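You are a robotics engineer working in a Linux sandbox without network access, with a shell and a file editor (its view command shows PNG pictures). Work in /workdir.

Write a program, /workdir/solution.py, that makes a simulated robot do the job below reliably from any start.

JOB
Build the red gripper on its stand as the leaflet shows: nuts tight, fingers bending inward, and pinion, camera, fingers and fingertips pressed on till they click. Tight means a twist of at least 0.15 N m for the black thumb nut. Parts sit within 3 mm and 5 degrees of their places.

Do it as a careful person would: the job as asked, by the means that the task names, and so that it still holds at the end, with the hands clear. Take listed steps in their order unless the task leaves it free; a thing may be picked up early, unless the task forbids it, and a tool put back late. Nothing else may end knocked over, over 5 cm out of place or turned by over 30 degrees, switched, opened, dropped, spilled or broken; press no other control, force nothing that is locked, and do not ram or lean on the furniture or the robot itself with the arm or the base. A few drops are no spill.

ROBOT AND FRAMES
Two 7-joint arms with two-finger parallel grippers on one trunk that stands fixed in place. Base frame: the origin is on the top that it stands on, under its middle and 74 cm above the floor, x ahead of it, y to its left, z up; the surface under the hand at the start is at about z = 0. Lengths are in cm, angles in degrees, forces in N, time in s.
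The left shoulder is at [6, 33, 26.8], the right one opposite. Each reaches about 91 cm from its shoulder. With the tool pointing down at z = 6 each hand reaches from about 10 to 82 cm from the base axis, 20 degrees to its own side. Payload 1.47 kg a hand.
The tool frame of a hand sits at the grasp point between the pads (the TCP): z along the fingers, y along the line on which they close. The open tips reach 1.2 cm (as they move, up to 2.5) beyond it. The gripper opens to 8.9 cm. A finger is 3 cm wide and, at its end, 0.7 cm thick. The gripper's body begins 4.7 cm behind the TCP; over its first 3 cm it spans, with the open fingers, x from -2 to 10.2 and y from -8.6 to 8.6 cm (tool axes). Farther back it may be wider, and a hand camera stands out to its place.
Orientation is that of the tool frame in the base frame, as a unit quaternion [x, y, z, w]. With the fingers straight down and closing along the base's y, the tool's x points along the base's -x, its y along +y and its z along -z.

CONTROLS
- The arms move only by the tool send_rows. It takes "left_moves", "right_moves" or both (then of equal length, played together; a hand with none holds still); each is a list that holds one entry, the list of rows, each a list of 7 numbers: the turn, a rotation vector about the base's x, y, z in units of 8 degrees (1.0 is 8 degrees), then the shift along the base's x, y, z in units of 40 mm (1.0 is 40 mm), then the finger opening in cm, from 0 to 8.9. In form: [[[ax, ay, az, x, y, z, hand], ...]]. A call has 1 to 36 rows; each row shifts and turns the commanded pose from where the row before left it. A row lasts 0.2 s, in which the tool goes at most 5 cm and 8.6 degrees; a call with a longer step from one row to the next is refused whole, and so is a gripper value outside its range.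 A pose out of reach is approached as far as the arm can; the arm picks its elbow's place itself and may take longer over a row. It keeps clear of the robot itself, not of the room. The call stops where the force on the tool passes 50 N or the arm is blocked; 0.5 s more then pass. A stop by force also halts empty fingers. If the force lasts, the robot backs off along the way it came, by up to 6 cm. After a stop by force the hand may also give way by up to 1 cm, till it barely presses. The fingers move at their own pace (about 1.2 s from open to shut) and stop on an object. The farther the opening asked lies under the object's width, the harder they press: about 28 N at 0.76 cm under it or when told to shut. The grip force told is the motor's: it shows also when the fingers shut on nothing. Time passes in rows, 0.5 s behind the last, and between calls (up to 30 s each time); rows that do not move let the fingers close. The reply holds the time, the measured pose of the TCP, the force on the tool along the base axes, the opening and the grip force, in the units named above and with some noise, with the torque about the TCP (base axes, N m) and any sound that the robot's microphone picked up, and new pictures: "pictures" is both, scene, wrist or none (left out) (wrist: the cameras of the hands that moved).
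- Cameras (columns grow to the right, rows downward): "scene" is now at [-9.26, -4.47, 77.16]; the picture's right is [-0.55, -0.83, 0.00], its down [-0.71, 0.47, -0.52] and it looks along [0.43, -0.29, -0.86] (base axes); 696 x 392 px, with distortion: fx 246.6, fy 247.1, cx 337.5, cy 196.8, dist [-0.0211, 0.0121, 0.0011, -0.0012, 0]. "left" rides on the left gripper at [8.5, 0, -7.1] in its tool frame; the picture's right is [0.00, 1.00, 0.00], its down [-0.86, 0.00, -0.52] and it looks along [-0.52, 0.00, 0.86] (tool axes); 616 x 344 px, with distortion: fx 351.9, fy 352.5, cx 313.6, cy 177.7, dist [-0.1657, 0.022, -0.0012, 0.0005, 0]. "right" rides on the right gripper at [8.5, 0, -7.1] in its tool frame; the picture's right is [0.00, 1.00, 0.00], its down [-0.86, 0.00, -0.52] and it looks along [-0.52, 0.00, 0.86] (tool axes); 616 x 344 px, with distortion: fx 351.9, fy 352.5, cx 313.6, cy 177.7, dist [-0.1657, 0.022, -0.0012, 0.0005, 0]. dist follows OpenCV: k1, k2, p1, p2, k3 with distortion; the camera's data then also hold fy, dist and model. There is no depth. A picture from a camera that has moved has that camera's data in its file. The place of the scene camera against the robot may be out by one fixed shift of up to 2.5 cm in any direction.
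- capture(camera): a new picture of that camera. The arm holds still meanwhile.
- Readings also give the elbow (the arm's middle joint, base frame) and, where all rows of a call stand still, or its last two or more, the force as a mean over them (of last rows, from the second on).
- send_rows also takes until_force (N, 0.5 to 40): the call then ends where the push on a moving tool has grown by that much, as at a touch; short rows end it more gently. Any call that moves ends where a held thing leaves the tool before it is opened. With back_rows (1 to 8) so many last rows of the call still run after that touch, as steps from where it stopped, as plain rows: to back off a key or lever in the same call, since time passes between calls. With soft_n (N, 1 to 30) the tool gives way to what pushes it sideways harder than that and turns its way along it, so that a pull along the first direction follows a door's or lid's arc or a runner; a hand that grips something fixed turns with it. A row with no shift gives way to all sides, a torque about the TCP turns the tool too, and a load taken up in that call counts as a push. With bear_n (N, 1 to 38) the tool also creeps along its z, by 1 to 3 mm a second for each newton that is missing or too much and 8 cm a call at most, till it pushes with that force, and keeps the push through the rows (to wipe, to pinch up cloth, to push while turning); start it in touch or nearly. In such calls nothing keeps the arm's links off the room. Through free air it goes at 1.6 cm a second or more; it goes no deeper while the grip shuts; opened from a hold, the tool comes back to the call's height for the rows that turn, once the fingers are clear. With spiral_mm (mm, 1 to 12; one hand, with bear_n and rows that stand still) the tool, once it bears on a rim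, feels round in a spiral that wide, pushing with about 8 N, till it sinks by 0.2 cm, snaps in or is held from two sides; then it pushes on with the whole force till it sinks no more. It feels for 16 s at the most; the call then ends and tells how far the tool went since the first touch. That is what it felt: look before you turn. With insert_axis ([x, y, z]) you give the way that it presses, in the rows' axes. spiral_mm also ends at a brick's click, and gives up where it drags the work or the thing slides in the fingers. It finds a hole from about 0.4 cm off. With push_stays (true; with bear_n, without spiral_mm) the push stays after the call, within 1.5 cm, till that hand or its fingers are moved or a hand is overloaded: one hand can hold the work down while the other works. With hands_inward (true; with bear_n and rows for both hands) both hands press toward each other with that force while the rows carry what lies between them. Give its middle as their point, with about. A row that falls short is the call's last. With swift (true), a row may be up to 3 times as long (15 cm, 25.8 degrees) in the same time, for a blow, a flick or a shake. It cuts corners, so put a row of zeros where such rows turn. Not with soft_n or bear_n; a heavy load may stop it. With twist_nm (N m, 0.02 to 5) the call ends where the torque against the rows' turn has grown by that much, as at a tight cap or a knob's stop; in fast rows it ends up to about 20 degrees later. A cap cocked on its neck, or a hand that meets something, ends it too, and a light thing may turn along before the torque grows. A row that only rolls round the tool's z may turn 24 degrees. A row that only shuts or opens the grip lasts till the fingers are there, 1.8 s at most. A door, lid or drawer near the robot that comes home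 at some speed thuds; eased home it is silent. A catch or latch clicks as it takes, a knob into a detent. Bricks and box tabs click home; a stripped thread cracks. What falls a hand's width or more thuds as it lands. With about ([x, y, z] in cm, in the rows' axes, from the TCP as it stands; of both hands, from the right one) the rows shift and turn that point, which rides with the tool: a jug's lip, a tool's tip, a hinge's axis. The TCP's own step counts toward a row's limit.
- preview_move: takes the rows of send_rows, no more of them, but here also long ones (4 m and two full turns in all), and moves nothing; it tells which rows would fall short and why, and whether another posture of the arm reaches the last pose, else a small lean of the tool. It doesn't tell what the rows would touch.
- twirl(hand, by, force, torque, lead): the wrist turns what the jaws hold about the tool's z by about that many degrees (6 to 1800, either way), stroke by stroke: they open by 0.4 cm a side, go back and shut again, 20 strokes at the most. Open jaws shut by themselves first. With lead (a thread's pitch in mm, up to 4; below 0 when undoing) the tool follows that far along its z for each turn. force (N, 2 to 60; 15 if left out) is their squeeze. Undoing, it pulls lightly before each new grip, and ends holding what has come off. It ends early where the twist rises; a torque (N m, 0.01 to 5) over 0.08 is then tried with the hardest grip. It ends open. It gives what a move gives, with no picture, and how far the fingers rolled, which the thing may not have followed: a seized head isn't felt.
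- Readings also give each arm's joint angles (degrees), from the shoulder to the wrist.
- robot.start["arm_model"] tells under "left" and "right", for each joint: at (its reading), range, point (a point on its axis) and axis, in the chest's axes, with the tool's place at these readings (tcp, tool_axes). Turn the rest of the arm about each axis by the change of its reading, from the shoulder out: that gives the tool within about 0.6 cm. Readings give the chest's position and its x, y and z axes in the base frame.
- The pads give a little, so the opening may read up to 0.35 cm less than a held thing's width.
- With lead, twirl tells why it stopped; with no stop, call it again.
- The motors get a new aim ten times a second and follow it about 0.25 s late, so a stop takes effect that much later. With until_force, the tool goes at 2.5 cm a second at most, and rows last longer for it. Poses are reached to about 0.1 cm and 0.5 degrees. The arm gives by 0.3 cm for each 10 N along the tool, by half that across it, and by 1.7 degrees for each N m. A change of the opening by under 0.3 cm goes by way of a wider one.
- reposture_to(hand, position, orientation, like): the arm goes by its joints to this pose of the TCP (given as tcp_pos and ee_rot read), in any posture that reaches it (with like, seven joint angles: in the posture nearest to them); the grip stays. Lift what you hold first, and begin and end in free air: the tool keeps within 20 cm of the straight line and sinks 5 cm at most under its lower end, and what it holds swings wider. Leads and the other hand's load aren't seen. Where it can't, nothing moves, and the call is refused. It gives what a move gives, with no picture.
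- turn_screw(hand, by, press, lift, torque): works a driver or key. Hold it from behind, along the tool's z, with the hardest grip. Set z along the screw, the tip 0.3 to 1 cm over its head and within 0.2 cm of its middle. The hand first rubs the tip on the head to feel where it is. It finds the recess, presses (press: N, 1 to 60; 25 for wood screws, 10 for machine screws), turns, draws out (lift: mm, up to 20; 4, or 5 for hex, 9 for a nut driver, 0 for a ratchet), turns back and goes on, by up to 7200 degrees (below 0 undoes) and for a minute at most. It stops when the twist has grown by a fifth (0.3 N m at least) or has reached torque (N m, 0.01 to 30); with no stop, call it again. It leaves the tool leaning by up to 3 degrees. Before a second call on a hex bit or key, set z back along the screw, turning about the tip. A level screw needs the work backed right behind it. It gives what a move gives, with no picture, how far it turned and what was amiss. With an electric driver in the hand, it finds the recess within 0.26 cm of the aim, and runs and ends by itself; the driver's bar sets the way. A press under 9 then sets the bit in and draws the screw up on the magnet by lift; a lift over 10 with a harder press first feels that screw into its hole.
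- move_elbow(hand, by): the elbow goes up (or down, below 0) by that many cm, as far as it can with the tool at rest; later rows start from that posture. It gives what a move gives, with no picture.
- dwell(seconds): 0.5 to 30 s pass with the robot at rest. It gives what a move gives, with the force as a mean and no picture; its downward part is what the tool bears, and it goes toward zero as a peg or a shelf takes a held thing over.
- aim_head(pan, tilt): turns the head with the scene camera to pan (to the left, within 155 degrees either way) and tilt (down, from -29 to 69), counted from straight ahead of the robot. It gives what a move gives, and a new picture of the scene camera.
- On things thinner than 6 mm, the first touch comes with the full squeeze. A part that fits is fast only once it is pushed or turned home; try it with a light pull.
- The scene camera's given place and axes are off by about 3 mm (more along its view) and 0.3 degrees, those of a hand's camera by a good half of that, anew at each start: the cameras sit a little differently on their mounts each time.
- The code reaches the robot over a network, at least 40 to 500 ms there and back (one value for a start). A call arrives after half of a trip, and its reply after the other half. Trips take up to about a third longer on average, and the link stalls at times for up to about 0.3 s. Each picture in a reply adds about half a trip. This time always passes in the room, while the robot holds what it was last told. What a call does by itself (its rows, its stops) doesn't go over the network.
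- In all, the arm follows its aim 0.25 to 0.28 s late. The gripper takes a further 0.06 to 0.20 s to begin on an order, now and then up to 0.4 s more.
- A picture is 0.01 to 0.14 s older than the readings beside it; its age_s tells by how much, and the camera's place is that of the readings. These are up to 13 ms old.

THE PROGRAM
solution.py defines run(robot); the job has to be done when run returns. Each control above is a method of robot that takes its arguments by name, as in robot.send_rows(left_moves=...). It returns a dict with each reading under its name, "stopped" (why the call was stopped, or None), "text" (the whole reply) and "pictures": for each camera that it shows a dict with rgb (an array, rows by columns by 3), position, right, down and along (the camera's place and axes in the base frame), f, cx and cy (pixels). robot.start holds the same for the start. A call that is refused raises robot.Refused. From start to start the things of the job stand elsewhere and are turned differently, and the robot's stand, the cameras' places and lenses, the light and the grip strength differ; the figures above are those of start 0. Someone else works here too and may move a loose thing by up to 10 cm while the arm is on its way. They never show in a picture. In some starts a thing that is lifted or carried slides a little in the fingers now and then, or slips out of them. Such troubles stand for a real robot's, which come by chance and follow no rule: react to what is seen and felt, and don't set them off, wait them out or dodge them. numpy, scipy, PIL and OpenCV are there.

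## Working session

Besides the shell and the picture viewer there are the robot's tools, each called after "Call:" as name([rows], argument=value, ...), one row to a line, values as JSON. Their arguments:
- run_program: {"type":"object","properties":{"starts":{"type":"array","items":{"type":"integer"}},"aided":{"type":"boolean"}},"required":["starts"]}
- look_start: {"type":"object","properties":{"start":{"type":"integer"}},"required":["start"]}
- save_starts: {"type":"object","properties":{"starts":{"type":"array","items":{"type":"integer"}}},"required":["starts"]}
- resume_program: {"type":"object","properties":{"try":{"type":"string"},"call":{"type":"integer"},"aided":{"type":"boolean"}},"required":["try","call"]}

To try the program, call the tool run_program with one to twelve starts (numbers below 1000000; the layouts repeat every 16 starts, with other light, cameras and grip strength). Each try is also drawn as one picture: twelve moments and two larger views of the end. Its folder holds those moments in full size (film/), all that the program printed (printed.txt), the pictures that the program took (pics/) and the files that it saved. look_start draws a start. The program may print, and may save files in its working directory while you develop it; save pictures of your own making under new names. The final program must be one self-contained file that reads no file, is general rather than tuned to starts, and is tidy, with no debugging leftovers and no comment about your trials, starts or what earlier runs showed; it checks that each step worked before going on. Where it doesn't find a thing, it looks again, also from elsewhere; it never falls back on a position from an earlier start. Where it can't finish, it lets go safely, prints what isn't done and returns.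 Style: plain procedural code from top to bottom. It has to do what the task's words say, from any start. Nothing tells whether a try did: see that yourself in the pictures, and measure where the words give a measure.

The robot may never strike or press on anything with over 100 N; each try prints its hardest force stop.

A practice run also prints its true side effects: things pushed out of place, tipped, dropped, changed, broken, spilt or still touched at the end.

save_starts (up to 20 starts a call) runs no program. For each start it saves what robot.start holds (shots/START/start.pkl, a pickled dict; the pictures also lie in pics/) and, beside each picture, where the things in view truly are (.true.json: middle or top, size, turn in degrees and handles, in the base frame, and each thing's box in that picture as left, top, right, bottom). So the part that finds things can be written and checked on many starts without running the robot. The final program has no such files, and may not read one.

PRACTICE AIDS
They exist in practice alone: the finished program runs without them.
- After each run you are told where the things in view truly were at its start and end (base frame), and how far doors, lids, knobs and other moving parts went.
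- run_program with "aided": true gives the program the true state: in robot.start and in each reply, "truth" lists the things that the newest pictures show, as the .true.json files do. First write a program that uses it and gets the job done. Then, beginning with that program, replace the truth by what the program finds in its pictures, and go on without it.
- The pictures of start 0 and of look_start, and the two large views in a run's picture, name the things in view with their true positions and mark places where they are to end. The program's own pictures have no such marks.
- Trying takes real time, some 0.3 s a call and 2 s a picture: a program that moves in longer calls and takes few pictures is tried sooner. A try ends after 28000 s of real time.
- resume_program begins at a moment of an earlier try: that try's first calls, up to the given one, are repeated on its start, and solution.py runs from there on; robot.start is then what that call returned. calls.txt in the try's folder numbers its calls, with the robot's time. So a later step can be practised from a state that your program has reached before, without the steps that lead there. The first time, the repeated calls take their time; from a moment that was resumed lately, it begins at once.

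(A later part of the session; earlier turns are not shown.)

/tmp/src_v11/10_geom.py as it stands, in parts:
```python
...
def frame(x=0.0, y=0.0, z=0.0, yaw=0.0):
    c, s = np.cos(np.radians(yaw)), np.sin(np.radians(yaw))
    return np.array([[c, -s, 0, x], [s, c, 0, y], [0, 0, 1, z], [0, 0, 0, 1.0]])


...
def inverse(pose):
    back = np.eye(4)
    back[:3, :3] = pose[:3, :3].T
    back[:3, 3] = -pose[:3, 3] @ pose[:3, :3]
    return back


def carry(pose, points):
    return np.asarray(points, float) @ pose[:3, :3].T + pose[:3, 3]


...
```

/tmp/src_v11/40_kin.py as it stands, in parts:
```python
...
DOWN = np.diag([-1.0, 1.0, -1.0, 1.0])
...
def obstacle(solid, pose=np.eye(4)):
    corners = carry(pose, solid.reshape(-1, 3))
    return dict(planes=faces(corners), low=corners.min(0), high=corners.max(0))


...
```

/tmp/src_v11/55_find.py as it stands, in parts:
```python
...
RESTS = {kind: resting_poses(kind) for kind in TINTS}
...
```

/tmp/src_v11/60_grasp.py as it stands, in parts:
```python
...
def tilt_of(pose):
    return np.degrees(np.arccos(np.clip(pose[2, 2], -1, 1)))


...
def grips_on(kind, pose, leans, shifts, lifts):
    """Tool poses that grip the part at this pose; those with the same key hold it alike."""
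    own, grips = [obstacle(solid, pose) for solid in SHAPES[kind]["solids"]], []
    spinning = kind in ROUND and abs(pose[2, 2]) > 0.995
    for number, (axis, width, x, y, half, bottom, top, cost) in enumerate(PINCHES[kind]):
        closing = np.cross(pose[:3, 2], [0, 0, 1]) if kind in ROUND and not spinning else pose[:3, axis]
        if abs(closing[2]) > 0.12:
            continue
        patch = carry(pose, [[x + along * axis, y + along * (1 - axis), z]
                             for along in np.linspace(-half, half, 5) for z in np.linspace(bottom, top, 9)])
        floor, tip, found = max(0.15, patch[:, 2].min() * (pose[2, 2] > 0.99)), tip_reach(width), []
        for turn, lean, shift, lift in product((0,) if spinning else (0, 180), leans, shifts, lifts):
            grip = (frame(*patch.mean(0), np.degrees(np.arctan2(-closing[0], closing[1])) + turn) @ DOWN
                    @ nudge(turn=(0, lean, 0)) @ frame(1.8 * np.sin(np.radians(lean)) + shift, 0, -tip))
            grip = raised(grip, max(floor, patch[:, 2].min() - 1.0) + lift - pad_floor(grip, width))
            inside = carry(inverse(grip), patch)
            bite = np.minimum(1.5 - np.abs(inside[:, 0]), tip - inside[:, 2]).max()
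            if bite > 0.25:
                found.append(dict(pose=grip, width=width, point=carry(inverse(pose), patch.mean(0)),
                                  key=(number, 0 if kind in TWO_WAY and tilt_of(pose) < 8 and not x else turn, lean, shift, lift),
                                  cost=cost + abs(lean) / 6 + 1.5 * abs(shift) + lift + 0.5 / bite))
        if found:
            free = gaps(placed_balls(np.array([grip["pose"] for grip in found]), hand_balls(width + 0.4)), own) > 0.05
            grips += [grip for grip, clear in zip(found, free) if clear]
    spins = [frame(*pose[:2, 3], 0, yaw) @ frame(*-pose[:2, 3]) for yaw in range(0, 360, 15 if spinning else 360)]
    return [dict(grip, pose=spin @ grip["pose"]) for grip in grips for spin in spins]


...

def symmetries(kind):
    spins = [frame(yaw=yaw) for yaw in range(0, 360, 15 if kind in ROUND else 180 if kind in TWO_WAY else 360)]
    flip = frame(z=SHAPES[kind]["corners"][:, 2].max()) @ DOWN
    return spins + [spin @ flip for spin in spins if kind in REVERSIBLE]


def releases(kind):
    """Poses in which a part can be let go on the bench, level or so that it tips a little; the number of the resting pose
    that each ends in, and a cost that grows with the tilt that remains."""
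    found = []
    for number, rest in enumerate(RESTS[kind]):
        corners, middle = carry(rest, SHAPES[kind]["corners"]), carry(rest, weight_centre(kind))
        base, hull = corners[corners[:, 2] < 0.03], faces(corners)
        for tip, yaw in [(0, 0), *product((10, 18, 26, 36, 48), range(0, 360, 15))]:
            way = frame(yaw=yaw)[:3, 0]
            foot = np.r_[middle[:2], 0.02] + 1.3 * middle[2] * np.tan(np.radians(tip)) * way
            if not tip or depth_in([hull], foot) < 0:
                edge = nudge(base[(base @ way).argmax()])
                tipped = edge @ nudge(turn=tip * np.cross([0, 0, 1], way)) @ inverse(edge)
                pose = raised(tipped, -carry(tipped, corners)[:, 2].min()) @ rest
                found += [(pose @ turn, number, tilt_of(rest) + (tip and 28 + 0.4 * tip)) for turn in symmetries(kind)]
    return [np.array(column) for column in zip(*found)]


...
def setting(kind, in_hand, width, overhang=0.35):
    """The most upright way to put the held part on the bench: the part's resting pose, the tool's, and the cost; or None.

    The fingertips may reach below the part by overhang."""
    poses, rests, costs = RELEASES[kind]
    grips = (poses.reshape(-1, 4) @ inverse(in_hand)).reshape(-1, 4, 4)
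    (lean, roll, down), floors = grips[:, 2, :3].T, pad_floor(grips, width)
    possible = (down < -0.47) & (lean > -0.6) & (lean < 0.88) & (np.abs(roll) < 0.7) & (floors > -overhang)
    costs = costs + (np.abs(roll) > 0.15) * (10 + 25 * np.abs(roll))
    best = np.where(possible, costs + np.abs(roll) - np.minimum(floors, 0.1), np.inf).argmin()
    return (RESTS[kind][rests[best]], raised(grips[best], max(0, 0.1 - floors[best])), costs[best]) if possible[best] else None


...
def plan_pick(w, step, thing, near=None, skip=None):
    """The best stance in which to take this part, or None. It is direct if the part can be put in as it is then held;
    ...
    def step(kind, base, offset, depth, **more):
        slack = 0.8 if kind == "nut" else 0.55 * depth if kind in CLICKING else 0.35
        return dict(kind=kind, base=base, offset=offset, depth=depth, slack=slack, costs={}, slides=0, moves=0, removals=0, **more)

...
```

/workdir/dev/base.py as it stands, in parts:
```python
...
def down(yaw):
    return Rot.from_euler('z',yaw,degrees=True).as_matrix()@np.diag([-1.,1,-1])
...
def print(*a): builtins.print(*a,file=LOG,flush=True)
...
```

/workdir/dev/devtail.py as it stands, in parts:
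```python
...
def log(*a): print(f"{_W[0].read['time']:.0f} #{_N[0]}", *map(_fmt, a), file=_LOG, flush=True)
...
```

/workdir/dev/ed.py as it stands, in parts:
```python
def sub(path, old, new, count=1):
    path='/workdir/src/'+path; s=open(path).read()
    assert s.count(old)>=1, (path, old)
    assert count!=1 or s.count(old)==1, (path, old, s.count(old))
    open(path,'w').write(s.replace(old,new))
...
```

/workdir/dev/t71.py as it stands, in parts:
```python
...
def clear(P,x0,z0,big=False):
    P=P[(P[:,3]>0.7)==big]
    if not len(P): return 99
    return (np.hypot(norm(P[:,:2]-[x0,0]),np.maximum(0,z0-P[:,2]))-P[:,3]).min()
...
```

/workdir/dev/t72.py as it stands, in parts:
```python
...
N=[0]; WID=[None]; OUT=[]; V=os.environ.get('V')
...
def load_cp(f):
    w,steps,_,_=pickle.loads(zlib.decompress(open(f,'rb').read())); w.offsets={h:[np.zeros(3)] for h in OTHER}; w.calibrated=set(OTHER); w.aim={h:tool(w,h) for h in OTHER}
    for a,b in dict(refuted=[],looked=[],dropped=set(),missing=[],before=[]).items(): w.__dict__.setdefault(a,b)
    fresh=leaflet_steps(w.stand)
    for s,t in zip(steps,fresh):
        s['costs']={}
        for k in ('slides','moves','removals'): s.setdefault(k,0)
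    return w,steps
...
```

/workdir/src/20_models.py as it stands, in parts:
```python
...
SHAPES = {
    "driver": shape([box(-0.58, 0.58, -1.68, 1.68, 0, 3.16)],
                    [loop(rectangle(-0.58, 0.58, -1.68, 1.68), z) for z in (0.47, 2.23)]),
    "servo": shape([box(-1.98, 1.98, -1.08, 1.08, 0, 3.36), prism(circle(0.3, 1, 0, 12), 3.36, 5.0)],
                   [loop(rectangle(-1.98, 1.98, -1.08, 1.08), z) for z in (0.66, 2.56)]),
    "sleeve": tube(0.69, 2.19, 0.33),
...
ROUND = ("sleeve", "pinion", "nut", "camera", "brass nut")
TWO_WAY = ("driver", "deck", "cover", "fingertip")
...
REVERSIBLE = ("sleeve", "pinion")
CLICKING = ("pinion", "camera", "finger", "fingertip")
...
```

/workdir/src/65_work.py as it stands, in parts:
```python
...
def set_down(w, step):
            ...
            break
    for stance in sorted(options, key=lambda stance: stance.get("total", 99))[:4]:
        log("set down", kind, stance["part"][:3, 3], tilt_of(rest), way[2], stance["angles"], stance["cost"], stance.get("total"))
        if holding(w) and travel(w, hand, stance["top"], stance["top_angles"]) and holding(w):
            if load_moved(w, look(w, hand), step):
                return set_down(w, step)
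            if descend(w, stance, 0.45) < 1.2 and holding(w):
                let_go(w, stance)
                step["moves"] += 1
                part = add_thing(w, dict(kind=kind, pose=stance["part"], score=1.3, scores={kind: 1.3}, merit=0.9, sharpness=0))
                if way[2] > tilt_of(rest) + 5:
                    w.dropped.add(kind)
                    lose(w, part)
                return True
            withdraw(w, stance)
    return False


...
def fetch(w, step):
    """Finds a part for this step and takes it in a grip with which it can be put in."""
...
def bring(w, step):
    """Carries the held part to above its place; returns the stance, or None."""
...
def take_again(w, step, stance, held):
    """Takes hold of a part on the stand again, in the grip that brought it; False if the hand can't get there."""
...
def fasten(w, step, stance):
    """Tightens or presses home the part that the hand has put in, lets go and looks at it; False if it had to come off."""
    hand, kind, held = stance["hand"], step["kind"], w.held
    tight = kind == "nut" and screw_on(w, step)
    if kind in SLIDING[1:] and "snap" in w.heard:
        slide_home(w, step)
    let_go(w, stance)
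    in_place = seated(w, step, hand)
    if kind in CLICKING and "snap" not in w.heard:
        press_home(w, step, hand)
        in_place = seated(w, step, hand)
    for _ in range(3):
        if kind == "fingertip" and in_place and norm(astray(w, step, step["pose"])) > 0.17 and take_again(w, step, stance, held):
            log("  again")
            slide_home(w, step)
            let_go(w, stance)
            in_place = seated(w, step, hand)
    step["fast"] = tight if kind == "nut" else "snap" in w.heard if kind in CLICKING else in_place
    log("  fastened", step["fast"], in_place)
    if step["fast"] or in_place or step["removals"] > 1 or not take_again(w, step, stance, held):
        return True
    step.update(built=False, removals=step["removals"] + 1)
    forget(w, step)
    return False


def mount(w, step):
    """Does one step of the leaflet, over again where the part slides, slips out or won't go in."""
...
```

```bash
cd /workdir && awk '/^def resting|^RESTS/{f=1} f' src/55_find.py | head -5; grep -n "^def \|^[A-Z_]* = " src/55_find.py | tr '\n' ' ' | cut -c1-2500; echo; awk '/^def name_blob/{f=1} f' src/55_find.py; sed -n 298,308p src/65_work.py
```

```text
def resting_poses(kind):
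    """The ways in which a part can lie on the bench, upright first."""
    corners, middle, poses = SHAPES[kind]["corners"], weight_centre(kind), [np.eye(4)]
    for plane in faces(corners):
        down, base = plane[:3], corners[np.abs(corners @ plane[:3] + plane[3]) < 0.02]
3:SCALE = 8 6:def shadow_of(solid, eye): 12:def paint(mask, low, scale, outlines): 18:def grown(mask, size): 22:def smoothed(values, weight, size): 31:def open_bench(w, view, points): 45:def morph(mask, how, size): 49:def tints_of(light, blue, green): 57:def lay_flat(w, view, scale=SCALE, spread=1.25): 100:def stand_drift(w, view): 108:def on_map(flat, layer, points): 114:def learn_bench(w, views): 125:def covered_map(w, layers): 135:def covered_rectangles(w, points, covered, length, depth, yaws, count): 151:def find_leaflets(w, views): 160:def find_stand(w, views): 174:def weight_centre(kind): 178:def resting_poses(kind): 198:RESTS = {kind: resting_poses(kind) for kind in TINTS} 201:def outlines_of(kind, pose, eye): 205:def middle_of(kind, pose): 210:def sure_outlines(kind, pose, eye): 217:def likeness(patch, kind, pose): 228:def placings(patch, kind, rest): 259:def markings(flat, kind, pose, trust=1.0): 287:def favour(w, kind): 292:def name_blob(w, flat, blob): 321:def cover_of(flat, kind, pose): 327:def parts_in(w, flat): 346:GRID = np.dstack([*np.mgrid[-80:110:0.5, -120:120:0.5], np.zeros((380, 480))]) 349:def add_thing(w, thing): 355:def forget(w, thing): 359:def among(thing, things): 363:def loose_things(w): 367:def built_things(w): 371:def note_clutter(w, flat): 388:def follow(w, flat, thing): 401:def merit_of(part): 406:def apart(first, second): 410:def lies_in(first, second): 416:def enter(w, part, fresh): 430:def notice(w, view): 

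def name_blob(w, flat, blob):
    """The part that explains this blob best, or None."""
    rows, columns = np.nonzero(blob)
    area, margin = len(rows) / SCALE ** 2, int((2.5 + 0.35 * np.sqrt(len(rows)) / SCALE) * SCALE)
    corner = np.array([columns.min(), rows.min()]) - margin
    cut = lambda layer: np.pad(layer, margin)[rows.min():rows.max() + 2 * margin, columns.min():columns.max() + 2 * margin]
    patch = dict(blob=cut(blob), unseen=~cut(flat["bare"] | flat["odd"]), low=flat["low"] + corner / SCALE, eye=flat["view"]["pose"][:3, 3])
    sharpness = flat["view"]["focal"][0] / norm(flat["points"][blob].mean(0) - patch["eye"])
    best, scores, reaches = None, {}, (max(0.3 * sharpness, 3), max(0.15 * sharpness, 2), 1.5, 1.5)
    for kind in TINTS:
        tinted = np.any([flat["tints"][tint] for tint in TINTS[kind]], axis=0)
        size = np.sort(np.ptp(SHAPES[kind]["corners"], axis=0))
        if tinted[blob].mean() < 0.25 or not 0.2 * size[0] * size[1] < area < 7 * size[1] * size[2] + 6:
            continue
        patch[kind] = np.float32(cut(np.where(flat["odd"], np.where(blob & tinted, 1, 0.1), 0)
                                     + flat["bare"] * (-0.3 if kind in ("sleeve", "driver") else -1)))
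        for rest in RESTS[kind] if kind in w.tipped else RESTS[kind][:1]:
            for pose in placings(patch, kind, rest):
                if likeness(patch, kind, pose) < 0.3:
                    continue
                pose, support = fit_standing([flat["view"]], SHAPES[kind], pose, flat["blockers"], reaches=reaches)
                score = (0.5 * likeness(patch, kind, pose) + support + markings(flat, kind, pose) + favour(w, kind)
                         - 0.08 * (rest[2, 2] < 0.99))
                scores[kind] = max(score, scores.get(kind, 0))
                if best is None or score > best["score"]:
                    best = dict(kind=kind, pose=pose, scores=scores, score=score, support=support, sharpness=sharpness)
    return best


def cover_of(flat, kind, pose):
    """The spots of the map that a part at this pose covers."""
    outlines = outlines_of(kind, pose, flat["view"]["pose"][:3, 3])
    return paint(np.zeros(flat["odd"].shape, np.uint8), flat["low"], flat["scale"], outlines) > 0


def parts_in(w, flat):
    """The parts that this map shows."""
    found, left = [], flat["odd"].copy()
    for _ in range(3):
        count, labels = cv2.connectedComponents(np.uint8(grown(left, 2) | flat["painted"] & grown(left, 7)))
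        for label in range(1, count):
            blob = (labels == label) & left
            part = name_blob(w, flat, blob) if blob.sum() > 0.7 * SCALE ** 2 else None
            if part and part["score"] > 0.85 and part["support"] > 0.4:
                left &= ~grown(cover_of(flat, part["kind"], part["pose"]), 4)
                found.append(part)
            else:
                left &= ~blob
        left = morph(left, cv2.MORPH_OPEN, 5)
    return found


# ---------------------------------------------------------------- keeping track of what is where

GRID = np.dstack([*np.mgrid[-80:110:0.5, -120:120:0.5], np.zeros((380, 480))])


def add_thing(w, thing):
    thing["obstacles"] = [obstacle(solid, thing["pose"]) for solid in SHAPES[thing["kind"]]["solids"]]
    w.things = [other for other in w.things if other is not thing] + [thing]
    return thing


def forget(w, thing):
    w.things = [other for other in w.things if other is not thing]


def among(thing, things):
    return any(thing is other for other in things)


def loose_things(w):
    return [thing for thing in w.things if not thing.get("built")]


def built_things(w):
    return [thing for thing in w.things if thing.get("built")]


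def note_clutter(w, flat):
    """Marks on the ground map where the bench is bare (-1) and where something unnamed stands (1)."""
    named = np.any([cover_of(flat, thing["kind"], thing["pose"]) for thing in w.things], axis=0)
    strange = morph(flat["odd"] & ~grown(named, 5), cv2.MORPH_OPEN, 5)
    count, labels = cv2.connectedComponents(np.uint8(on_map(flat, strange, GRID)))
    for label in range(1, count):
        blob = labels == label
        w.ground[blob & (w.ground == 0) if (w.ground[blob] > 0).any() else blob] = 1
    w.ground[on_map(flat, (flat["bare"] | flat["painted"]) & ~grown(strange, 1) | named, GRID)] = -1
    count, labels, stats = cv2.connectedComponentsWithStats(np.uint8(w.ground > 0))[:3]
    w.clutter = []
    for label in np.flatnonzero(stats[1:, cv2.CC_STAT_AREA] > 2) + 1:
        middle, size, yaw = cv2.minAreaRect(np.float32(GRID[labels == label][:, :2]))
        length, width = np.array(size) / 2 + 0.4
        w.clutter.append(obstacle(box(-length, length, -width, width, 0, min(10, 2.4 * min(length, width))), frame(*middle, 0, yaw)))


def follow(w, flat, thing):
    """The known part as this view shows it, fitted from its known pose."""
    view, kind = flat["view"], thing["kind"]
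    sharpness = view["focal"][0] / norm(thing["pose"][:3, 3] - view["pose"][:3, 3])
    blockers = flat["blockers"] + [(SHAPES[other["kind"]]["planes"], other["pose"]) for other in w.things if other is not thing
                                   and not other.get("built") and norm(other["pose"][:3, 3] - thing["pose"][:3, 3]) < 10]
    pose, support = max((fit_standing([view], SHAPES[kind], thing["pose"], blockers, (1, 1, 10), (reach * sharpness, 4, 3, 2, 1.5))
                         for reach in (0.25, 0.5)), key=lambda pair: pair[1])
    trust = 0.12 if kind == "sleeve" else 0.3 if kind == "servo" or thing["sharpness"] > 11 else 1
    score = 0.35 + support + markings(flat, kind, pose, trust) + favour(w, kind)
    return dict(kind=kind, pose=pose, support=support, score=score, scores={kind: score}, sharpness=sharpness)


def merit_of(part):
    """How much a sighting counts against others in the same place: more for a big part and for a close view."""
    return part["score"] + 0.025 * min(part["sharpness"], 20) + 0.035 * np.ptp(SHAPES[part["kind"]]["corners"], axis=0).max()


def apart(first, second):
    return norm((middle_of(first["kind"], first["pose"]) - middle_of(second["kind"], second["pose"]))[:2])


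def lies_in(first, second):
    """Whether a good share of the first part would be inside the second."""
    points = carry(first["pose"], SHAPES[first["kind"]]["points"]) * [1, 1, 0.3] + [0, 0, 0.2]
    return (depth_in(SHAPES[second["kind"]]["planes"], carry(inverse(second["pose"]), points)) < 0).mean() > 0.2


def enter(w, part, fresh):
    """Adds a sighting to the list of loose things, unless a better one claims its place; fresh are those of the same view."""
    part["score"] -= 0.1 * sum(thing["kind"] == part["kind"] and apart(thing, part) < 1.5
                               and abs(tilt_of(thing["pose"]) - tilt_of(part["pose"])) < 20 for thing in w.refuted)
    part["merit"] = merit_of(part)
    rivals = [thing for thing in loose_things(w) if apart(thing, part) < 1.4
              or apart(thing, part) < 12 and (lies_in(part, thing) or lies_in(thing, part))]
    stale = lambda thing: part["sharpness"] > 14 and thing["kind"] == part["kind"] and not among(thing, fresh)
    if part["score"] > 0.8 and all(stale(thing) or part["merit"] > thing["merit"] for thing in rivals):
        for thing in rivals:
            forget(w, thing)
        add_thing(w, part)


def notice(w, view):
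    """Brings the list of loose things up to date with this view; returns the parts that it shows."""
    flat, found = lay_flat(w, view), []
    for thing in loose_things(w):
        cover = cover_of(flat, thing["kind"], thing["pose"])
        sight = clear_sight(w, view, carry(thing["pose"], SHAPES[thing["kind"]]["corners"])).mean()
        if thing.get("perched") or not cover.any() or sight < (0.45 if thing["kind"] in PLATES else 0.6):
            continue
        part = follow(w, flat, thing) if norm(thing["pose"][:3, 3] - view["pose"][:3, 3]) < 32 else None
        bare = flat["odd"][cover].mean() < 0.15 and (flat["bare"] | flat["painted"])[cover].mean() > 0.6
        if bare and not (part and part["support"] > 0.45):
            forget(w, thing)
            w.hints.append((thing["kind"], thing["pose"][:3, 3]))
        elif part:
            thing["merit"] = min(thing["merit"], merit_of(part) + 0.2)
            if part["sharpness"] > 14:
                found.append(part)
    found += parts_in(w, flat)
    for part in found:
        enter(w, part, found)
    note_clutter(w, flat)
    return [part for part in found if among(part, w.things)]
        lose(w, thing)
        return None
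    seen = [thing] if thing.get("perched") else [part for part in notice(w, view) if part["kind"] == kind and apart(part, thing) < 1.5]
    log("  seen", [(t["pose"][:2, 3], t.get("score"), t.get("support")) for t in seen])
    if not seen:
        doubt(thing)
        w.refuted.append(thing)
        w.shunned.append((hand, stance["top_angles"]))
        return None
    exact = plan_pick(w, step, seen[0], stance)
    if exact and exact["total"] < stance["total"] + 4 and np.abs(exact["top_angles"] - joints(w, hand)).max() < 35:
```

```bash
cd /workdir && sed -n 174,200p src/55_find.py; cat dev/t72.py; sed -n 1,200p dev/devtail.py | cut -c1-220
```

```text
def weight_centre(kind):
    return np.r_[SHAPES[kind]["corners"][:, :2].mean(0), SHAPES[kind]["points"][:, 2].mean()]


def resting_poses(kind):
    """The ways in which a part can lie on the bench, upright first."""
    corners, middle, poses = SHAPES[kind]["corners"], weight_centre(kind), [np.eye(4)]
    for plane in faces(corners):
        down, base = plane[:3], corners[np.abs(corners @ plane[:3] + plane[3]) < 0.02]
        pose = np.eye(4)
        pose[:3, :3] = Rotation.align_vectors([[0, 0, -1]], [down])[0].as_matrix()
        pose[2, 3] = -plane[3]
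        outline = cv2.convexHull(np.float32(carry(pose, base)[:, :2]))
        steady = cv2.pointPolygonTest(outline, tuple(map(float, carry(pose, middle)[:2])), True) > (-0.1 if kind in ROUND else 0.1)
        alike = [-known[2, :3] for known in poses]
        if kind in TWO_WAY:
            alike += [known * [-1, -1, 1] for known in alike]
        if kind in REVERSIBLE:
            alike += [-known for known in alike]
        if steady and all(abs(down[2] - known[2]) > 0.08 if kind in ROUND else down @ known < 0.97 for known in alike):
            poses.append(pose)
    return poses


RESTS = {kind: resting_poses(kind) for kind in TINTS}


# offline planner simulation from a checkpoint: t72.py cpfile[:from[:to]] ...
exec(open('/workdir/dev/lib.py').read())
import zlib,time,os
np.set_printoptions(precision=1,suppress=True,linewidth=200)
N=[0]; WID=[None]; OUT=[]; V=os.environ.get('V')
def _fmt(a):
    if isinstance(a,(float,np.floating)): return f'{a:.2f}'
    if isinstance(a,(list,tuple)): return '('+' '.join(map(_fmt,a))+')'
    return str(a.round().astype(int)) if isinstance(a,np.ndarray) and a.shape==(7,) else str(a)
def log(*a):
    if V: print(*map(_fmt,a))
    if a[0] in ('push','set down','no pick','  no way'): OUT.append(a[0].strip()+':'+str(a[1])+(str(np.round(norm(a[4]),1)) if a[0]=='push' else ''))
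def put(w,h,pose,a):
    w.read.update({h+'_tcp_pos':pose[:3,3].copy(),h+'_ee_rot':Rotation.from_matrix(pose[:3,:3]).as_quat(),h+'_joint angles':np.array(a),'stopped':None,h+'_grasp_force':0,h+'_wrist_force':0}); w.aim[h]=pose; N[0]+=1
def jump(w,h,pose,a): put(w,h,pose,a); return True
def kept_out(w,h,p):
    P=placed_balls(p[None],hand_balls(opening_of(w,h)))[0]; P=P[(P[:,3]<1.9)&(P[:,2]<26)]
    return len(P) and min((np.hypot(norm(P[:,:2]-s-[1.8,0]),np.maximum(0,5-P[:,2]))-P[:,3]).min() for s in SHOULDERS.values())<6.85
def play(w,h,poses,**k):
    a=joints(w,h); last=w.aim[h]
    for p in poses:
        if 'until_force' in k and kept_out(w,h,p): OUT.append('BODY'); break
        a=postures(w,h,p,seed=a)[0][0]; last=p
    put(w,h,last,a); w.read[h+'_gripper_width']=max(w.grip[h],w.held['width'] if w.held and w.held['hand']==h else 0, WID[0] if WID[0] and w.grip[h]<WID[0] else 0); return w.read
_grasp=grasp
def grasp(w,thing,stance,home):
    WID[0]=stance['width']
    try: return _grasp(w,thing,stance,home)
    finally: WID[0]=None
def look(w,h): return dict(tool=tool(w,h))
def notice(w,v):
    seen=[t for t in loose_things(w) if norm((t['pose']-v['tool'])[:2,3])<20]
    for t in seen: t['sharpness']=15
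    return seen
def load_moved(w,v,s): return False
def fix_load(w,v): pass
def stand_views(w,h): return []
def look_for(w,kind): OUT.append('LOOKFOR-'+kind); return False
def insert(w,step): return True
def fasten(w,step,stance):
    w.held=None; step.update(pose=goal_of(step),built=True); add_thing(w,step); return True
def load_cp(f):
    w,steps,_,_=pickle.loads(zlib.decompress(open(f,'rb').read())); w.offsets={h:[np.zeros(3)] for h in OTHER}; w.calibrated=set(OTHER); w.aim={h:tool(w,h) for h in OTHER}
    for a,b in dict(refuted=[],looked=[],dropped=set(),missing=[],before=[]).items(): w.__dict__.setdefault(a,b)
    fresh=leaflet_steps(w.stand)
    for s,t in zip(steps,fresh):
        s['costs']={}
        for k in ('slides','moves','removals'): s.setdefault(k,0)
    return w,steps
def simulate(w,steps,first=0,last=19):
    out=''
    for n,step in enumerate(steps):
        if step.get('built') or n>last: continue
        w.shunned=[]; OUT.clear(); n0=N[0]
        if n<first:
            L=candidates(w,step['kind'])
            if L: forget(w,L[0])
            step.update(pose=goal_of(step),built=True); add_thing(w,step); continue
        if V: print('== step',n,step['kind'])
        ok=mount(w,step)
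        if OUT or not ok: out+=f"\n   {n} {step['kind']} {'' if ok else 'FAILED '}{N[0]-n0} calls: "+' '.join(OUT)
        if not ok: w.held=None; step.update(pose=goal_of(step),built=True); add_thing(w,step)
    return out
if __name__=='__main__':
  for arg in sys.argv[1:]:
    f,*r=arg.split(':'); f=f if f.endswith('.pkl') else glob.glob(f'/workdir/runs/{f}/cp0_*.pkl')[0]
    w,steps=load_cp(f); t0=time.time(); N[0]=0
    out=simulate(w,steps,*map(int,r)); print(f.split('/')[-2],f'{N[0]} calls {time.time()-t0:.0f}s',out,flush=True)

import pickle, time, base64, zlib, traceback
np.set_printoptions(precision=3, suppress=True, linewidth=220)
_LOG = open('log.txt', 'w'); _W = [None]; _N = [0]; _ROLE = ['']; _T0 = [0]
def _fmt(a):
    if isinstance(a, (float, np.floating)): return f'{a:.3f}'
    if isinstance(a, (list, tuple)): return '(' + ' '.join(map(_fmt, a)) + ')'
    if isinstance(a, np.ndarray) and a.shape == (7,): return str(a.round().astype(int))
    return str(a).replace('\n', ' | ')
def log(*a): print(f"{_W[0].read['time']:.0f} #{_N[0]}", *map(_fmt, a), file=_LOG, flush=True)
def extra(r): return [l for l in r['text'].split('\n') if not l.startswith(('time','left_','right_','chest','head pan'))], {a: b for a, b in r.items() if not a.startswith(('time','left_','right_','chest','head pan','text
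_order = order; _VIEWS = [open('views.pkl', 'wb')]; _look = look; _CALLS = open('texts.txt', 'w')
def order(w, name, **k):
    _W[0] = w; _N[0] += 1
    try: r = _order(w, name, **k)
    except w.robot.Refused as e:
        log('REFUSED', name, str(e)[:200]); _N[0] -= 1; raise
    if name != 'capture':
        print(_N[0], name, {a: b for a, b in k.items() if 'moves' not in a and a not in ('position', 'orientation', 'like')}, r['text'].replace('\n', ' | '), file=_CALLS, flush=True)
    if r.get('stopped') and 'until_force' not in k: log('STOP', name, r['stopped'])
    return r
def look(w, hand):
    v = _look(w, hand)
    pickle.dump(dict(n=_N[0], view={a: (cv2.imencode('.png', b)[1] if a == 'rgb' else b) for a, b in v.items() if a != 'tone'}, held=w.held, role=_ROLE[0],
                     things=[(t['kind'], t['pose'], t.get('built')) for t in w.things]), _VIEWS[0]); _VIEWS[0].flush()
    if _VIEWS[0].tell() > 30e6: _VIEWS[0] = open(f'views{_N[0]}.pkl', 'wb')
    return v
def checkpoint(w, steps, number):
    robot = w.robot; del w.robot; read = w.read; w.read = {a: b for a, b in read.items() if a != 'pictures'}; over = w.overviews; w.overviews = []; w.before = []
    open(f'cp{number}_{_N[0]}.pkl', 'wb').write(zlib.compress(pickle.dumps((w, steps, _N[0], robot.start['pictures'] if False else None))))
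    w.robot, w.read, w.overviews = robot, read, over
    log('=== STEP', number, steps[number]['kind'], 'cpu', time.process_time())
    _STEP[0] = number; _T0[0] = w.read['time']
    if number >= STOP_AT: raise SystemExit
_run = run
def run(robot):
    try:
        if RESUME:
            w, steps, _N[0], _ = pickle.loads(zlib.decompress(base64.b64decode(RESUME))); w.robot = robot; w.read.update(robot.start); _W[0] = w
            for s in steps: s['costs'] = {}
            for a, b in dict(favoured=None, refuted=[], looked=[], dropped=set(), missing=[], before=[]).items(): w.__dict__.setdefault(a, b)
            build(w, steps); stand_back(w, steps); report(steps)
        else: _run(robot)
    except SystemExit: pass
    except Exception: log(traceback.format_exc()); print(traceback.format_exc()[-600:])
    log('END')
_STEP = [0]; _stand_views, _check_stand = stand_views, check_stand
def stand_views(w, hand):
    _ROLE[0] = 'before'
    try: return _stand_views(w, hand)
    finally: _ROLE[0] = ''
def check_stand(w, kind):
    _ROLE[0] = 'after'; robot = w.robot; del w.robot; keep = w.read, w.overviews, w.before
    w.read = {a: b for a, b in keep[0].items() if a != 'pictures'}; w.overviews = []; w.before = [{a: b for a, b in v.items() if a in ('told', 'hand')} for v in keep[2]]
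    open(f'world_{_N[0]}_{kind}.pkl', 'wb').write(zlib.compress(pickle.dumps(w))); w.robot = robot; w.read, w.overviews, w.before = keep
    try: return _check_stand(w, kind)
    finally: _ROLE[0] = ''
# practice only: let go of parts on purpose, to exercise the recovery
DROP = 0; _PLAN = [None]; _DICE = [None]; _FIRST = [0]
def _drop(w, where):
    hand = w.held['hand']; g = w.grip[hand]; _PLAN[0] = None
    log('FORCED', where, w.held['kind'], tool(w, hand)[:3, 3])
    set_grip(w, hand, w.held['opening'] + 0.8); set_grip(w, hand, g)
_mount, _withdraw, _follow_leg, _bring, _line_up, _screw_on = mount, withdraw, follow_leg, bring, line_up, screw_on
def mount(w, step):
    if _DICE[0] is None:
        _DICE[0] = np.random.default_rng(int(abs(w.stand['pose'][:2, 3].sum()) * 1e6)); _FIRST[0] = _DICE[0].choice(FIRSTS)
    _PLAN[0] = _DICE[0].choice(['lift', 'carry', 'stand', 'aside', 'low'], p=MIX) if _DICE[0].random() < DROP and _STEP[0] >= _FIRST[0] else None
    return _mount(w, step)
def withdraw(w, stance):
    _withdraw(w, stance)
    if w.held and _PLAN[0] == 'lift': _drop(w, 'lift')
def follow_leg(w, hand, start, end, pose, limit):
    if w.held and _PLAN[0] == 'carry':
        middle = start + (end - start) * _DICE[0].uniform(0.2, 0.9)
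        _PLAN[0] = None
        if _follow_leg(w, hand, start, middle, None, limit): _drop(w, 'carry'); start = middle
    return _follow_leg(w, hand, start, end, pose, limit)
def bring(w, step):
    stance = _bring(w, step)
    if stance and w.held and _PLAN[0] == 'aside':
        hand = w.held['hand']; glide(w, hand, nudge((*_DICE[0].uniform(-2.5, 2.5, 2), 1), (0, 0, _DICE[0].uniform(-0, 0))) @ w.aim[hand])
    if stance and w.held and _PLAN[0] in ('stand', 'aside'): _drop(w, _PLAN[0])
    return stance
def line_up(w, step):
    seat = _line_up(w, step)
    if seat is not None and w.held and _PLAN[0] == 'low': _drop(w, 'low')
    return seat
def screw_on(w, hand): return True if DROP else _screw_on(w, hand)
_look2 = look
def look(w, hand):
    v = _look2(w, hand)
    if w.read.get('truth') and w.dropped: print(_N[0], 'TRUTH', w.read['truth'], file=_CALLS, flush=True)
    if DROP and w.read['time'] - _T0[0] > 450 and _T0[0]: log('TOO LONG'); raise SystemExit
    return v
```

```bash
cd /workdir && python3 - <<'EOF'
exec(open('dev/ed.py').read())
G='60_grasp.py'
sub(G,'''def symmetries(kind):
    spins = [frame(yaw=yaw) for yaw in range(0, 360, 15 if kind in ROUND else 180 if kind in TWO_WAY else 360)]
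    flip = frame(z=SHAPES[kind]["corners"][:, 2].max()) @ DOWN
    return spins + [spin @ flip for spin in spins if kind in REVERSIBLE]
''','''def turned_over(kind, pose):
    return pose @ frame(z=SHAPES[kind]["corners"][:, 2].max()) @ DOWN


def same_end_up(kind, pose, known):
    """The pose, or for a part whose ends look alike, the one that agrees with a known pose."""
    return turned_over(kind, pose) if kind in REVERSIBLE and pose[:3, 2] @ known[:3, 2] < -0.5 else pose


def symmetries(kind):
    spins = [frame(yaw=yaw) for yaw in range(0, 360, 15 if kind in ROUND else 180 if kind in TWO_WAY else 360)]
    return spins + [turned_over(kind, spin) for spin in spins if kind in REVERSIBLE]
''')
sub(G,'''level or so that it tips a little; the number of the resting pose
    that each ends in, and a cost that grows with the tilt that remains."""
    found = []
    for number, rest in enumerate(RESTS[kind]):
''','''level or so that it tips a little; the resting pose that each
    ends in, and a cost that grows with the tilt that remains. A part that has to click does so with one end up only."""
    found = []
    for rest in RESTS[kind]:
        ends = [(turn, rest @ turn if kind in REVERSIBLE and kind in CLICKING else rest) for turn in symmetries(kind)]
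''')
sub(G,'''found += [(pose @ turn, number, tilt_of(rest) + (tip and 28 + 0.4 * tip)) for turn in symmetries(kind)]''',
      '''found += [(pose @ turn, end, tilt_of(end) + (tip and 28 + 0.4 * tip)) for turn, end in ends]''')
sub(G,'return (RESTS[kind][rests[best]], raised','return (rests[best], raised')
sub(G,'''    own, grips = [obstacle(solid, pose) for solid in SHAPES[kind]["solids"]], []
    spinning''','''    own, grips = [obstacle(solid, pose) for solid in SHAPES[kind]["solids"]], []
    back, pose = inverse(pose), same_end_up(kind, pose, np.eye(4))
    spinning''')
sub(G,'point=carry(inverse(pose), patch.mean(0)),\n','point=carry(back, patch.mean(0)),\n')
sub(W,'''                step["moves"] += 1
                part =''','''                step.update(moves=step["moves"] + 1, laid=stance["part"])
                part =''')
sub(W,'''        return None
    exact = plan_pick(w, step, seen[0], stance)''','''        return None
    seen[0]["pose"] = same_end_up(kind, seen[0]["pose"], thing["pose"])
    exact = plan_pick(w, step, seen[0], stance)''')
sub(W,'''            continue
        stance, tried = plan_pick(w, step, thing)''','''            continue
        thing["pose"] = same_end_up(kind, thing["pose"], step.get("laid", np.eye(4)))
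        stance, tried = plan_pick(w, step, thing)''')
sub(W,'''    if step["fast"] or in_place or step["removals"] > 1 or not take_again(w, step, stance, held):
        return True
    step.update(built=False''','''    upside_down = kind in REVERSIBLE and kind in CLICKING and kind in w.dropped
    if step["fast"] or in_place and not upside_down or step["removals"] > 2 or not take_again(w, step, stance, held):
        return True
    if upside_down:
        w.held["in_hand"] = turned_over(kind, w.held["in_hand"])
    step.update(built=False''')
sub(W,'''lets go and looks at it; False if it had to come off."""''','''lets go and looks at it; False if it had to come off.

    A pinion that has been dropped and then doesn't click is taken to be upside down."""''')
EOF
cat > dev/t81.py <<'EOF'
# planner simulation of turning the pinion over
exec(open('/workdir/dev/t72.py').read().split("if __name__")[0])
def inspect(w,step,thing): thing.update(inspected=True,perched=True,score=1.3,pose=min(thing['pose']@np.array(symmetries(thing['kind'])),key=tilt_of))
def sight_perched(w,v,t): return True
_lose=lose
def lose(w,t): OUT.append('tipped'); t['pose']=min(t['pose']@np.array(symmetries(t['kind'])),key=tilt_of)
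_sd=set_down
def set_down(w,step):
    r=_sd(w,step); OUT.append('->%.0f'%tilt_of(step['laid']) if r else 'NOSET'); return r
for run in sys.argv[1:]:
    w,steps=load_cp(glob.glob(f'/workdir/runs/{run}/cp7_*.pkl')[0]); step=steps[7]; w.favoured=None; w.dropped.add('pinion'); t0=time.time(); N[0]=0
    ok=fetch(w,step); st=bring(w,step)
    if not st: print(run,'no bring'); continue
    w.held['in_hand']=turned_over('pinion',w.held['in_hand']); OUT.clear(); set_down(w,step); ok=mount(w,step)
    print(run,ok,N[0],'calls',f'{time.time()-t0:.0f}s',' '.join(OUT),flush=True)
EOF
python3 dev/build.py dev; head -20 dev/lib.py; python3 dev/t81.py 036_start221 036_start220 036_start223 036_start224
```

```text
import glob,sys,pickle,types
sys.path.insert(0,'/workdir/dev')
for _f in sorted(glob.glob('/workdir/src/*.py')): exec(compile(open(_f).read(),_f,'exec'))
from cam import crop,grid,load
log=lambda *a:None
def fake(s):
    d=pickle.load(open(f'/workdir/shots/{s}/start.pkl','rb'))
    return types.SimpleNamespace(arm_model=d['arm_model'],chest=np.array(d['chest position']),read=d)
def draw(view,m,pose,im,M=None,col=(0,255,0),blockers=(),r=12):
    loc=inverse(view['pose'])@pose; idx=edge_points(view,m,loc,blockers); uv=pixels(view,carry(loc,m['points'][idx]))
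    if M is not None: uv=uv@M[:,:2].T+M[:,2]
    for u in uv: cv2.circle(im,(int(u[0]*16),int(u[1]*16)),r,col,-1,cv2.LINE_AA,4)
    return im
036_start221 True 51 calls 29s set down:pinion ->180 set down:pinion tipped ->90 set down:pinion tipped ->0
036_start220 True 39 calls 16s set down:pinion ->180 set down:pinion tipped ->90 set down:pinion tipped ->0
036_start223 True 36 calls 16s set down:pinion ->180 set down:pinion tipped ->90 set down:pinion tipped ->0
036_start224 True 37 calls 13s set down:pinion ->180 set down:pinion tipped ->90 set down:pinion tipped ->0
```

```bash
cd /workdir && cat dev/build.py; V=1 python3 dev/t81.py 036_start220 | cut -c1-200 | grep -v "^  "
```

```text
# build.py dev [stop_at] [checkpoint file] | final
import sys,glob,re,base64,os
src=''.join(open(f).read().strip('\n')+'\n\n\n' for f in sorted(glob.glob('/workdir/src/*.py'))).rstrip('\n')+'\n'
if sys.argv[1]=='final':
    src=''.join(l for l in src.splitlines(True) if not re.match(r'\s*(log|checkpoint)\(',l))
else:
    src+=open('/workdir/dev/devtail.py').read()+f"DROP={os.environ.get('DROP',0)}\nFIRSTS={os.environ.get('FIRSTS','[0]')}\nMIX={os.environ.get('MIX','[0,0,.45,.35,.2]')}\nSTOP_AT={sys.argv[2] if len(sys.argv)>2 else 99}\nRESUME={base64.b64encode(open(sys.argv[3],'rb').read()) if len(sys.argv)>3 else None}\n"
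compile(src,'solution.py','exec'); open('/workdir/solution.py','w').write(src)
fetch pinion left [21.5 49.4] 0.00 1.21 (0 0 0 0 0) [-15 -25 -45 176 -39  28 -72] True 12.97 4.00
bring [29.1 12.  15. ] [  42  -17    0  159    0   38 -138] 2.62 0.45
set down pinion [42.  30.   0.9] 180.00 180.00 [   5    4    0  152    0   24 -100] -3.10 30.48
fetch pinion left [42. 30.] 180.00 1.30 (0 0 45 0 0) [ -15    7    0  154   85   43 -153] False 55.57 3.43
set down pinion [42.3 30.3  1. ] 90.00 125.20 [ -5  20   0 126  17  59  20] -3.26 4.14
fetch pinion left [42.3 30.3] 90.00 1.30 (0 0 0 0.90 0) [   6    4    0  153    0   23 -138] False 29.35 3.39
set down pinion [16. -6.  0.] 0.00 42.40 [  52   30    0  122   48   71 -159] -2.22 -12.47
fetch pinion left [16. -6.] 0.00 1.30 (0 0 0 0 0) [ 76  10   0 143   0  26 -89] True 9.51 3.49
bring [29.1 12.  15. ] [  42  -17    0  159    0   38 -138] 2.62 0.45
036_start220 True 39 calls 14s set down:pinion ->180 set down:pinion tipped ->90 set down:pinion tipped ->0
```

```bash
cd /workdir && cat >> dev/devtail.py <<'EOF'
_mount2 = mount
def mount(w, step):
    if FLIP and step['kind'] == 'pinion' and fetch(w, step):
        w.dropped.add('pinion'); w.held['in_hand'] = turned_over('pinion', w.held['in_hand']); set_down(w, step); log('FLIPPED')
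    return _mount2(w, step)
EOF
sed -i "s|f\"DROP={os.environ.get('DROP',0)}|f\"FLIP={os.environ.get('FLIP',0)}\\\\nDROP={os.environ.get('DROP',0)}|" dev/build.py; awk '/LOST pinion/{f=1} f{print} /STEP 8/{if(f) exit}' runs/036_start227/log.txt | cut -c1-170 | grep -v "stand \[" | head -70
```

```text
582 #273 LOST pinion [ 19.615 -16.435   9.637]
594 #281   astray? pinion [ 19.022 -17.146   0.981] [-0.546  0.833  0.094] 1.082 0.417 0 3
619 #289   likeliest pinion ((89 0.640 0.640) (90 0.680 0.680))
619 #289   inspected pinion [ 19.035 -17.102   0.884] [-0.569  0.822  0.   ] 0.676 4
619 #289 fetch pinion right [ 19.28  -17.456] 90.000 1.300 (0 0 -15 0.900 0) [ 62 -19   0 175 -24  34 -41] False 31.019 3.122
627 #292   perched [ 0.087 -0.067] 0.461
627 #292   seen (([ 19.389 -17.518] 1.300 0.681))
633 #293   down False [-0.007  0.015  0.073]
635 #294   grip 1.910 28.100 (-0.200 -0.400 0.700)
635 #295   load pinion [ 0.192  0.048  0.    -0.    -0.    -0.   ] 0.357
637 #296 set down pinion [20. -6.  0.] 0.000 35.200 [  31   22    0  138   46   70 -161] -3.351 -14.586
642 #298   load pinion [-0.003 -0.     0.     0.     0.     0.   ] 0.367
647 #299   down True [ 0.028 -0.047 -0.211]
662 #309   astray? pinion [ 19.285 -17.921   0.875] [-0.957 -0.123  0.263] 0.818 0.323 2 4
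685 #317   likeliest pinion ((48 0.450 -0.360) (90 0.170 -0.280))
685 #317   inspected pinion [ 19.005 -17.642   0.494] [ 0.999 -0.034  0.   ] -0.283 4
696 #323   astray? pinion [ 19.206 -17.981   0.878] [-0.709  0.292  0.641] 0.583 0.143 2 3
708 #325   peer pinion [ 19.285 -17.921   0.875] True
711 #327   peer pinion [20.   -6.    0.43] True
720 #329   peer pinion [ 19.285 -17.921   0.875] True
728 #331   peer pinion [20.   -6.    0.43] True
737 #333   peer pinion [ 28.285 -17.921   0.875] True
748 #335   peer pinion [ 10.285 -17.921   0.875] True
761 #337   peer pinion [ 19.285 -26.921   0.875] True
775 #339   peer pinion [29.   -6.    0.43] True
785 #341   peer pinion [20.    3.    0.43] True
785 #341   astray? pinion [32.971  8.523 11.194] [0.263 0.655 0.708] 0.802 0.315 0 7
796 #343   peer pinion [32.971  8.523 11.194] True
796 #343   astray? pinion [32.734  8.506 10.938] [0.426 0.758 0.494] 0.691 0.289 1 2
808 #345   peer pinion [32.734  8.506 10.938] True
822 #347   peer pinion [11.   -6.    0.43] True
834 #349   peer pinion [29.858 17.481  0.   ] True
848 #351   peer pinion [ 19.285 -17.921   0.875] True
861 #353   peer pinion [35.523 20.443  0.   ] True
874 #355   peer pinion [20.   -6.    0.43] True
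885 #357   peer pinion [ 28.285 -17.921   0.875] True
897 #359   peer pinion [ 10.285 -17.921   0.875] True
1031 #419 fetch pinion right [19.946 -6.296] 0.000 1.346 (0 0 0 0 0) [  62   -5    0  163    0   22 -134] True 11.185 4.000
1050 #426   seen (([20.007 -6.008] 0.944 0.474))
1056 #427   down False [ 0.12  -0.016 -0.001]
1057 #428   grip 1.950 27.400 (-0.800 -0.200 -0.300)
1057 #429   load pinion [ 0.024 -0.011  0.    -0.    -0.     0.   ] 0.494
1060 #430 bring [ 29.429 -28.058  15.023] [ 12 -36   0 172   0  44  11] 3.383 0.461
1065 #433   built servo [-0.039 -0.028  0.    -0.   ] 0.774
1065 #433   load pinion [-0.016  0.    -0.    -0.     0.     0.   ] 0.520
1066 #435   load pinion [-0.01  0.    0.   -0.    0.    0.  ] 0.512
1069 #436   sink 4 [0.054 0.059 0.752] (-0.800 1.600 -0.600) (0.030 0.010 -0.030) True 
1071 #437 STOP send_rows stopped in row 2 (right hand): it sank and bears again, or is held from two sides; the commanded pose is now the measured one
1071 #437   spiral [-0.056 -0.021  0.012] heard: snap (right joints allow a turn about the tool's z of: [200.0, -230.0] the right tool went since the first touch: [-0.07,
1074 #440   built pinion [ 0.029 -0.035  0.    -0.   ] 0.522
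1074 #440   fastened True True
1074 #440 === STEP 8 slider cpu 336.769
```

```bash
cd /workdir && python3 dev/rv.py 036_start227:327,331,355,426; sed -n 49,99p src/55_find.py
```

```text
def tints_of(light, blue, green):
    """The colours that these shades have, when given against the bench's own."""
    grey = (blue > -0.5) & (blue < 0.2) & (np.abs(green + 0.03) < 0.18)
    return {"red": (blue < -0.55) & (green < 0.2 * blue), "green": (green > 0.14) & (blue > -1.5 * green),
            "yellow": (blue < -0.55) & (green > -0.08 * blue) & (green < -0.6 * blue),
            "purple": (green < -0.15) & (blue > -0.1), "grey": grey, "dark": grey & (light < -0.2)}


def lay_flat(w, view, scale=SCALE, spread=1.25):
    """The view as a map of the bench: each spot's shades against the bench's own, what stands out and what is seen."""
    eye, (height, width) = view["pose"][:3, 3], view["rgb"].shape[:2]
    radius = max(spread * eye[2], 28)
    rim = on_level(view, [(u * width, v * height) for u in (0, 0.5, 1) for v in (0, 0.5, 1)], 0)[:, :2]
    low, high = np.maximum(rim.min(0), eye[:2] - radius), np.minimum(rim.max(0), eye[:2] + radius)
    x, y = np.meshgrid(*[np.arange(a, max(b, a + 8), 1 / scale) for a, b in zip(low, high)])
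    points = np.dstack([x, y, 0 * x])
    spots, coarse = project(view, points), points[::3, ::3]
    seen = open_bench(w, view, coarse.reshape(-1, 3)).reshape(coarse.shape[:2]).repeat(3, 0).repeat(3, 1)[:len(x), :x.shape[1]]
    seen &= in_picture(view, spots, 1) & (norm(points[..., :2] - eye[:2]) < radius)
    built = [thing for thing in w.things if thing.get("built")]
    drift = stand_drift(w, view) if built else np.eye(4)
    covers = [outline for thing in built for outline in outlines_of(thing["kind"], drift @ thing["pose"], eye)]
    seen &= ~grown(paint(np.zeros(seen.shape, np.uint8), low, scale, covers), int(0.25 * scale))

    view["light"] = shades(view["rgb"], 0.45)[..., 0].copy()
    shade = sample(shades(view["rgb"], 0.8), spots)
    plain = seen & (np.abs(shade - w.bench_shade[view.get("hand")]) < [0.55, 0.09, 0.045]).all(-1)
    for size, limits in ((4, [0.25, 0.09, 0.045]), (1.5, [0.16, 0.07, 0.04]), (1, 9)):
        ground = smoothed(shade, ~grown(~plain, 1), size * scale)
        plain = seen & (np.abs(shade - ground) < limits).all(-1)
    shade -= ground
    light, blue, green = sample(view["light"], spots) - ground[..., 0], shade[..., 1], shade[..., 2]
    hue = np.hypot(blue / np.where(blue > 0, 0.2, 0.115), green / 0.1)
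    hue *= hue > 0.3 * cv2.dilate(hue, np.ones((5, 5), np.uint8))
    odd = seen & (np.hypot(light / np.where(light > 0, 0.22, 0.5), hue) > 1)

    across = carry(inverse(w.bench), points)[..., 1]
    pale = odd & (blue < -0.65) & (green > 0.1) & (light > -0.2)
    band = np.abs(across - w.stripe) < 2
    stripe = np.median(shade[band & pale], axis=0) if (band & pale).sum() > 12 * scale ** 2 else np.array([0.1, -1.1, 0.3])
    share = np.clip(shade @ stripe / (stripe @ stripe), 0, 1.12)
    painted = band & odd & (np.abs(shade - share[..., None] * stripe) < [0.27, 0.12, 0.08]).all(-1)
    painted &= grown(painted & (share > 0.6), 2)
    odd &= ~painted
    odd &= ~morph(grown(painted, 1), cv2.MORPH_OPEN, 7) | morph(odd, cv2.MORPH_OPEN, 3)
    odd = morph(morph(odd, cv2.MORPH_CLOSE, 3), cv2.MORPH_OPEN, 3)
    return dict(view=view, low=low, scale=scale, points=points, seen=seen, bare=seen & ~odd & ~painted, odd=odd,
                painted=painted & ~odd, tints=tints_of(light, blue, green), pale=across[pale],
                blockers=[(SHAPES[thing["kind"]]["planes"], drift @ thing["pose"]) for thing in built])
```

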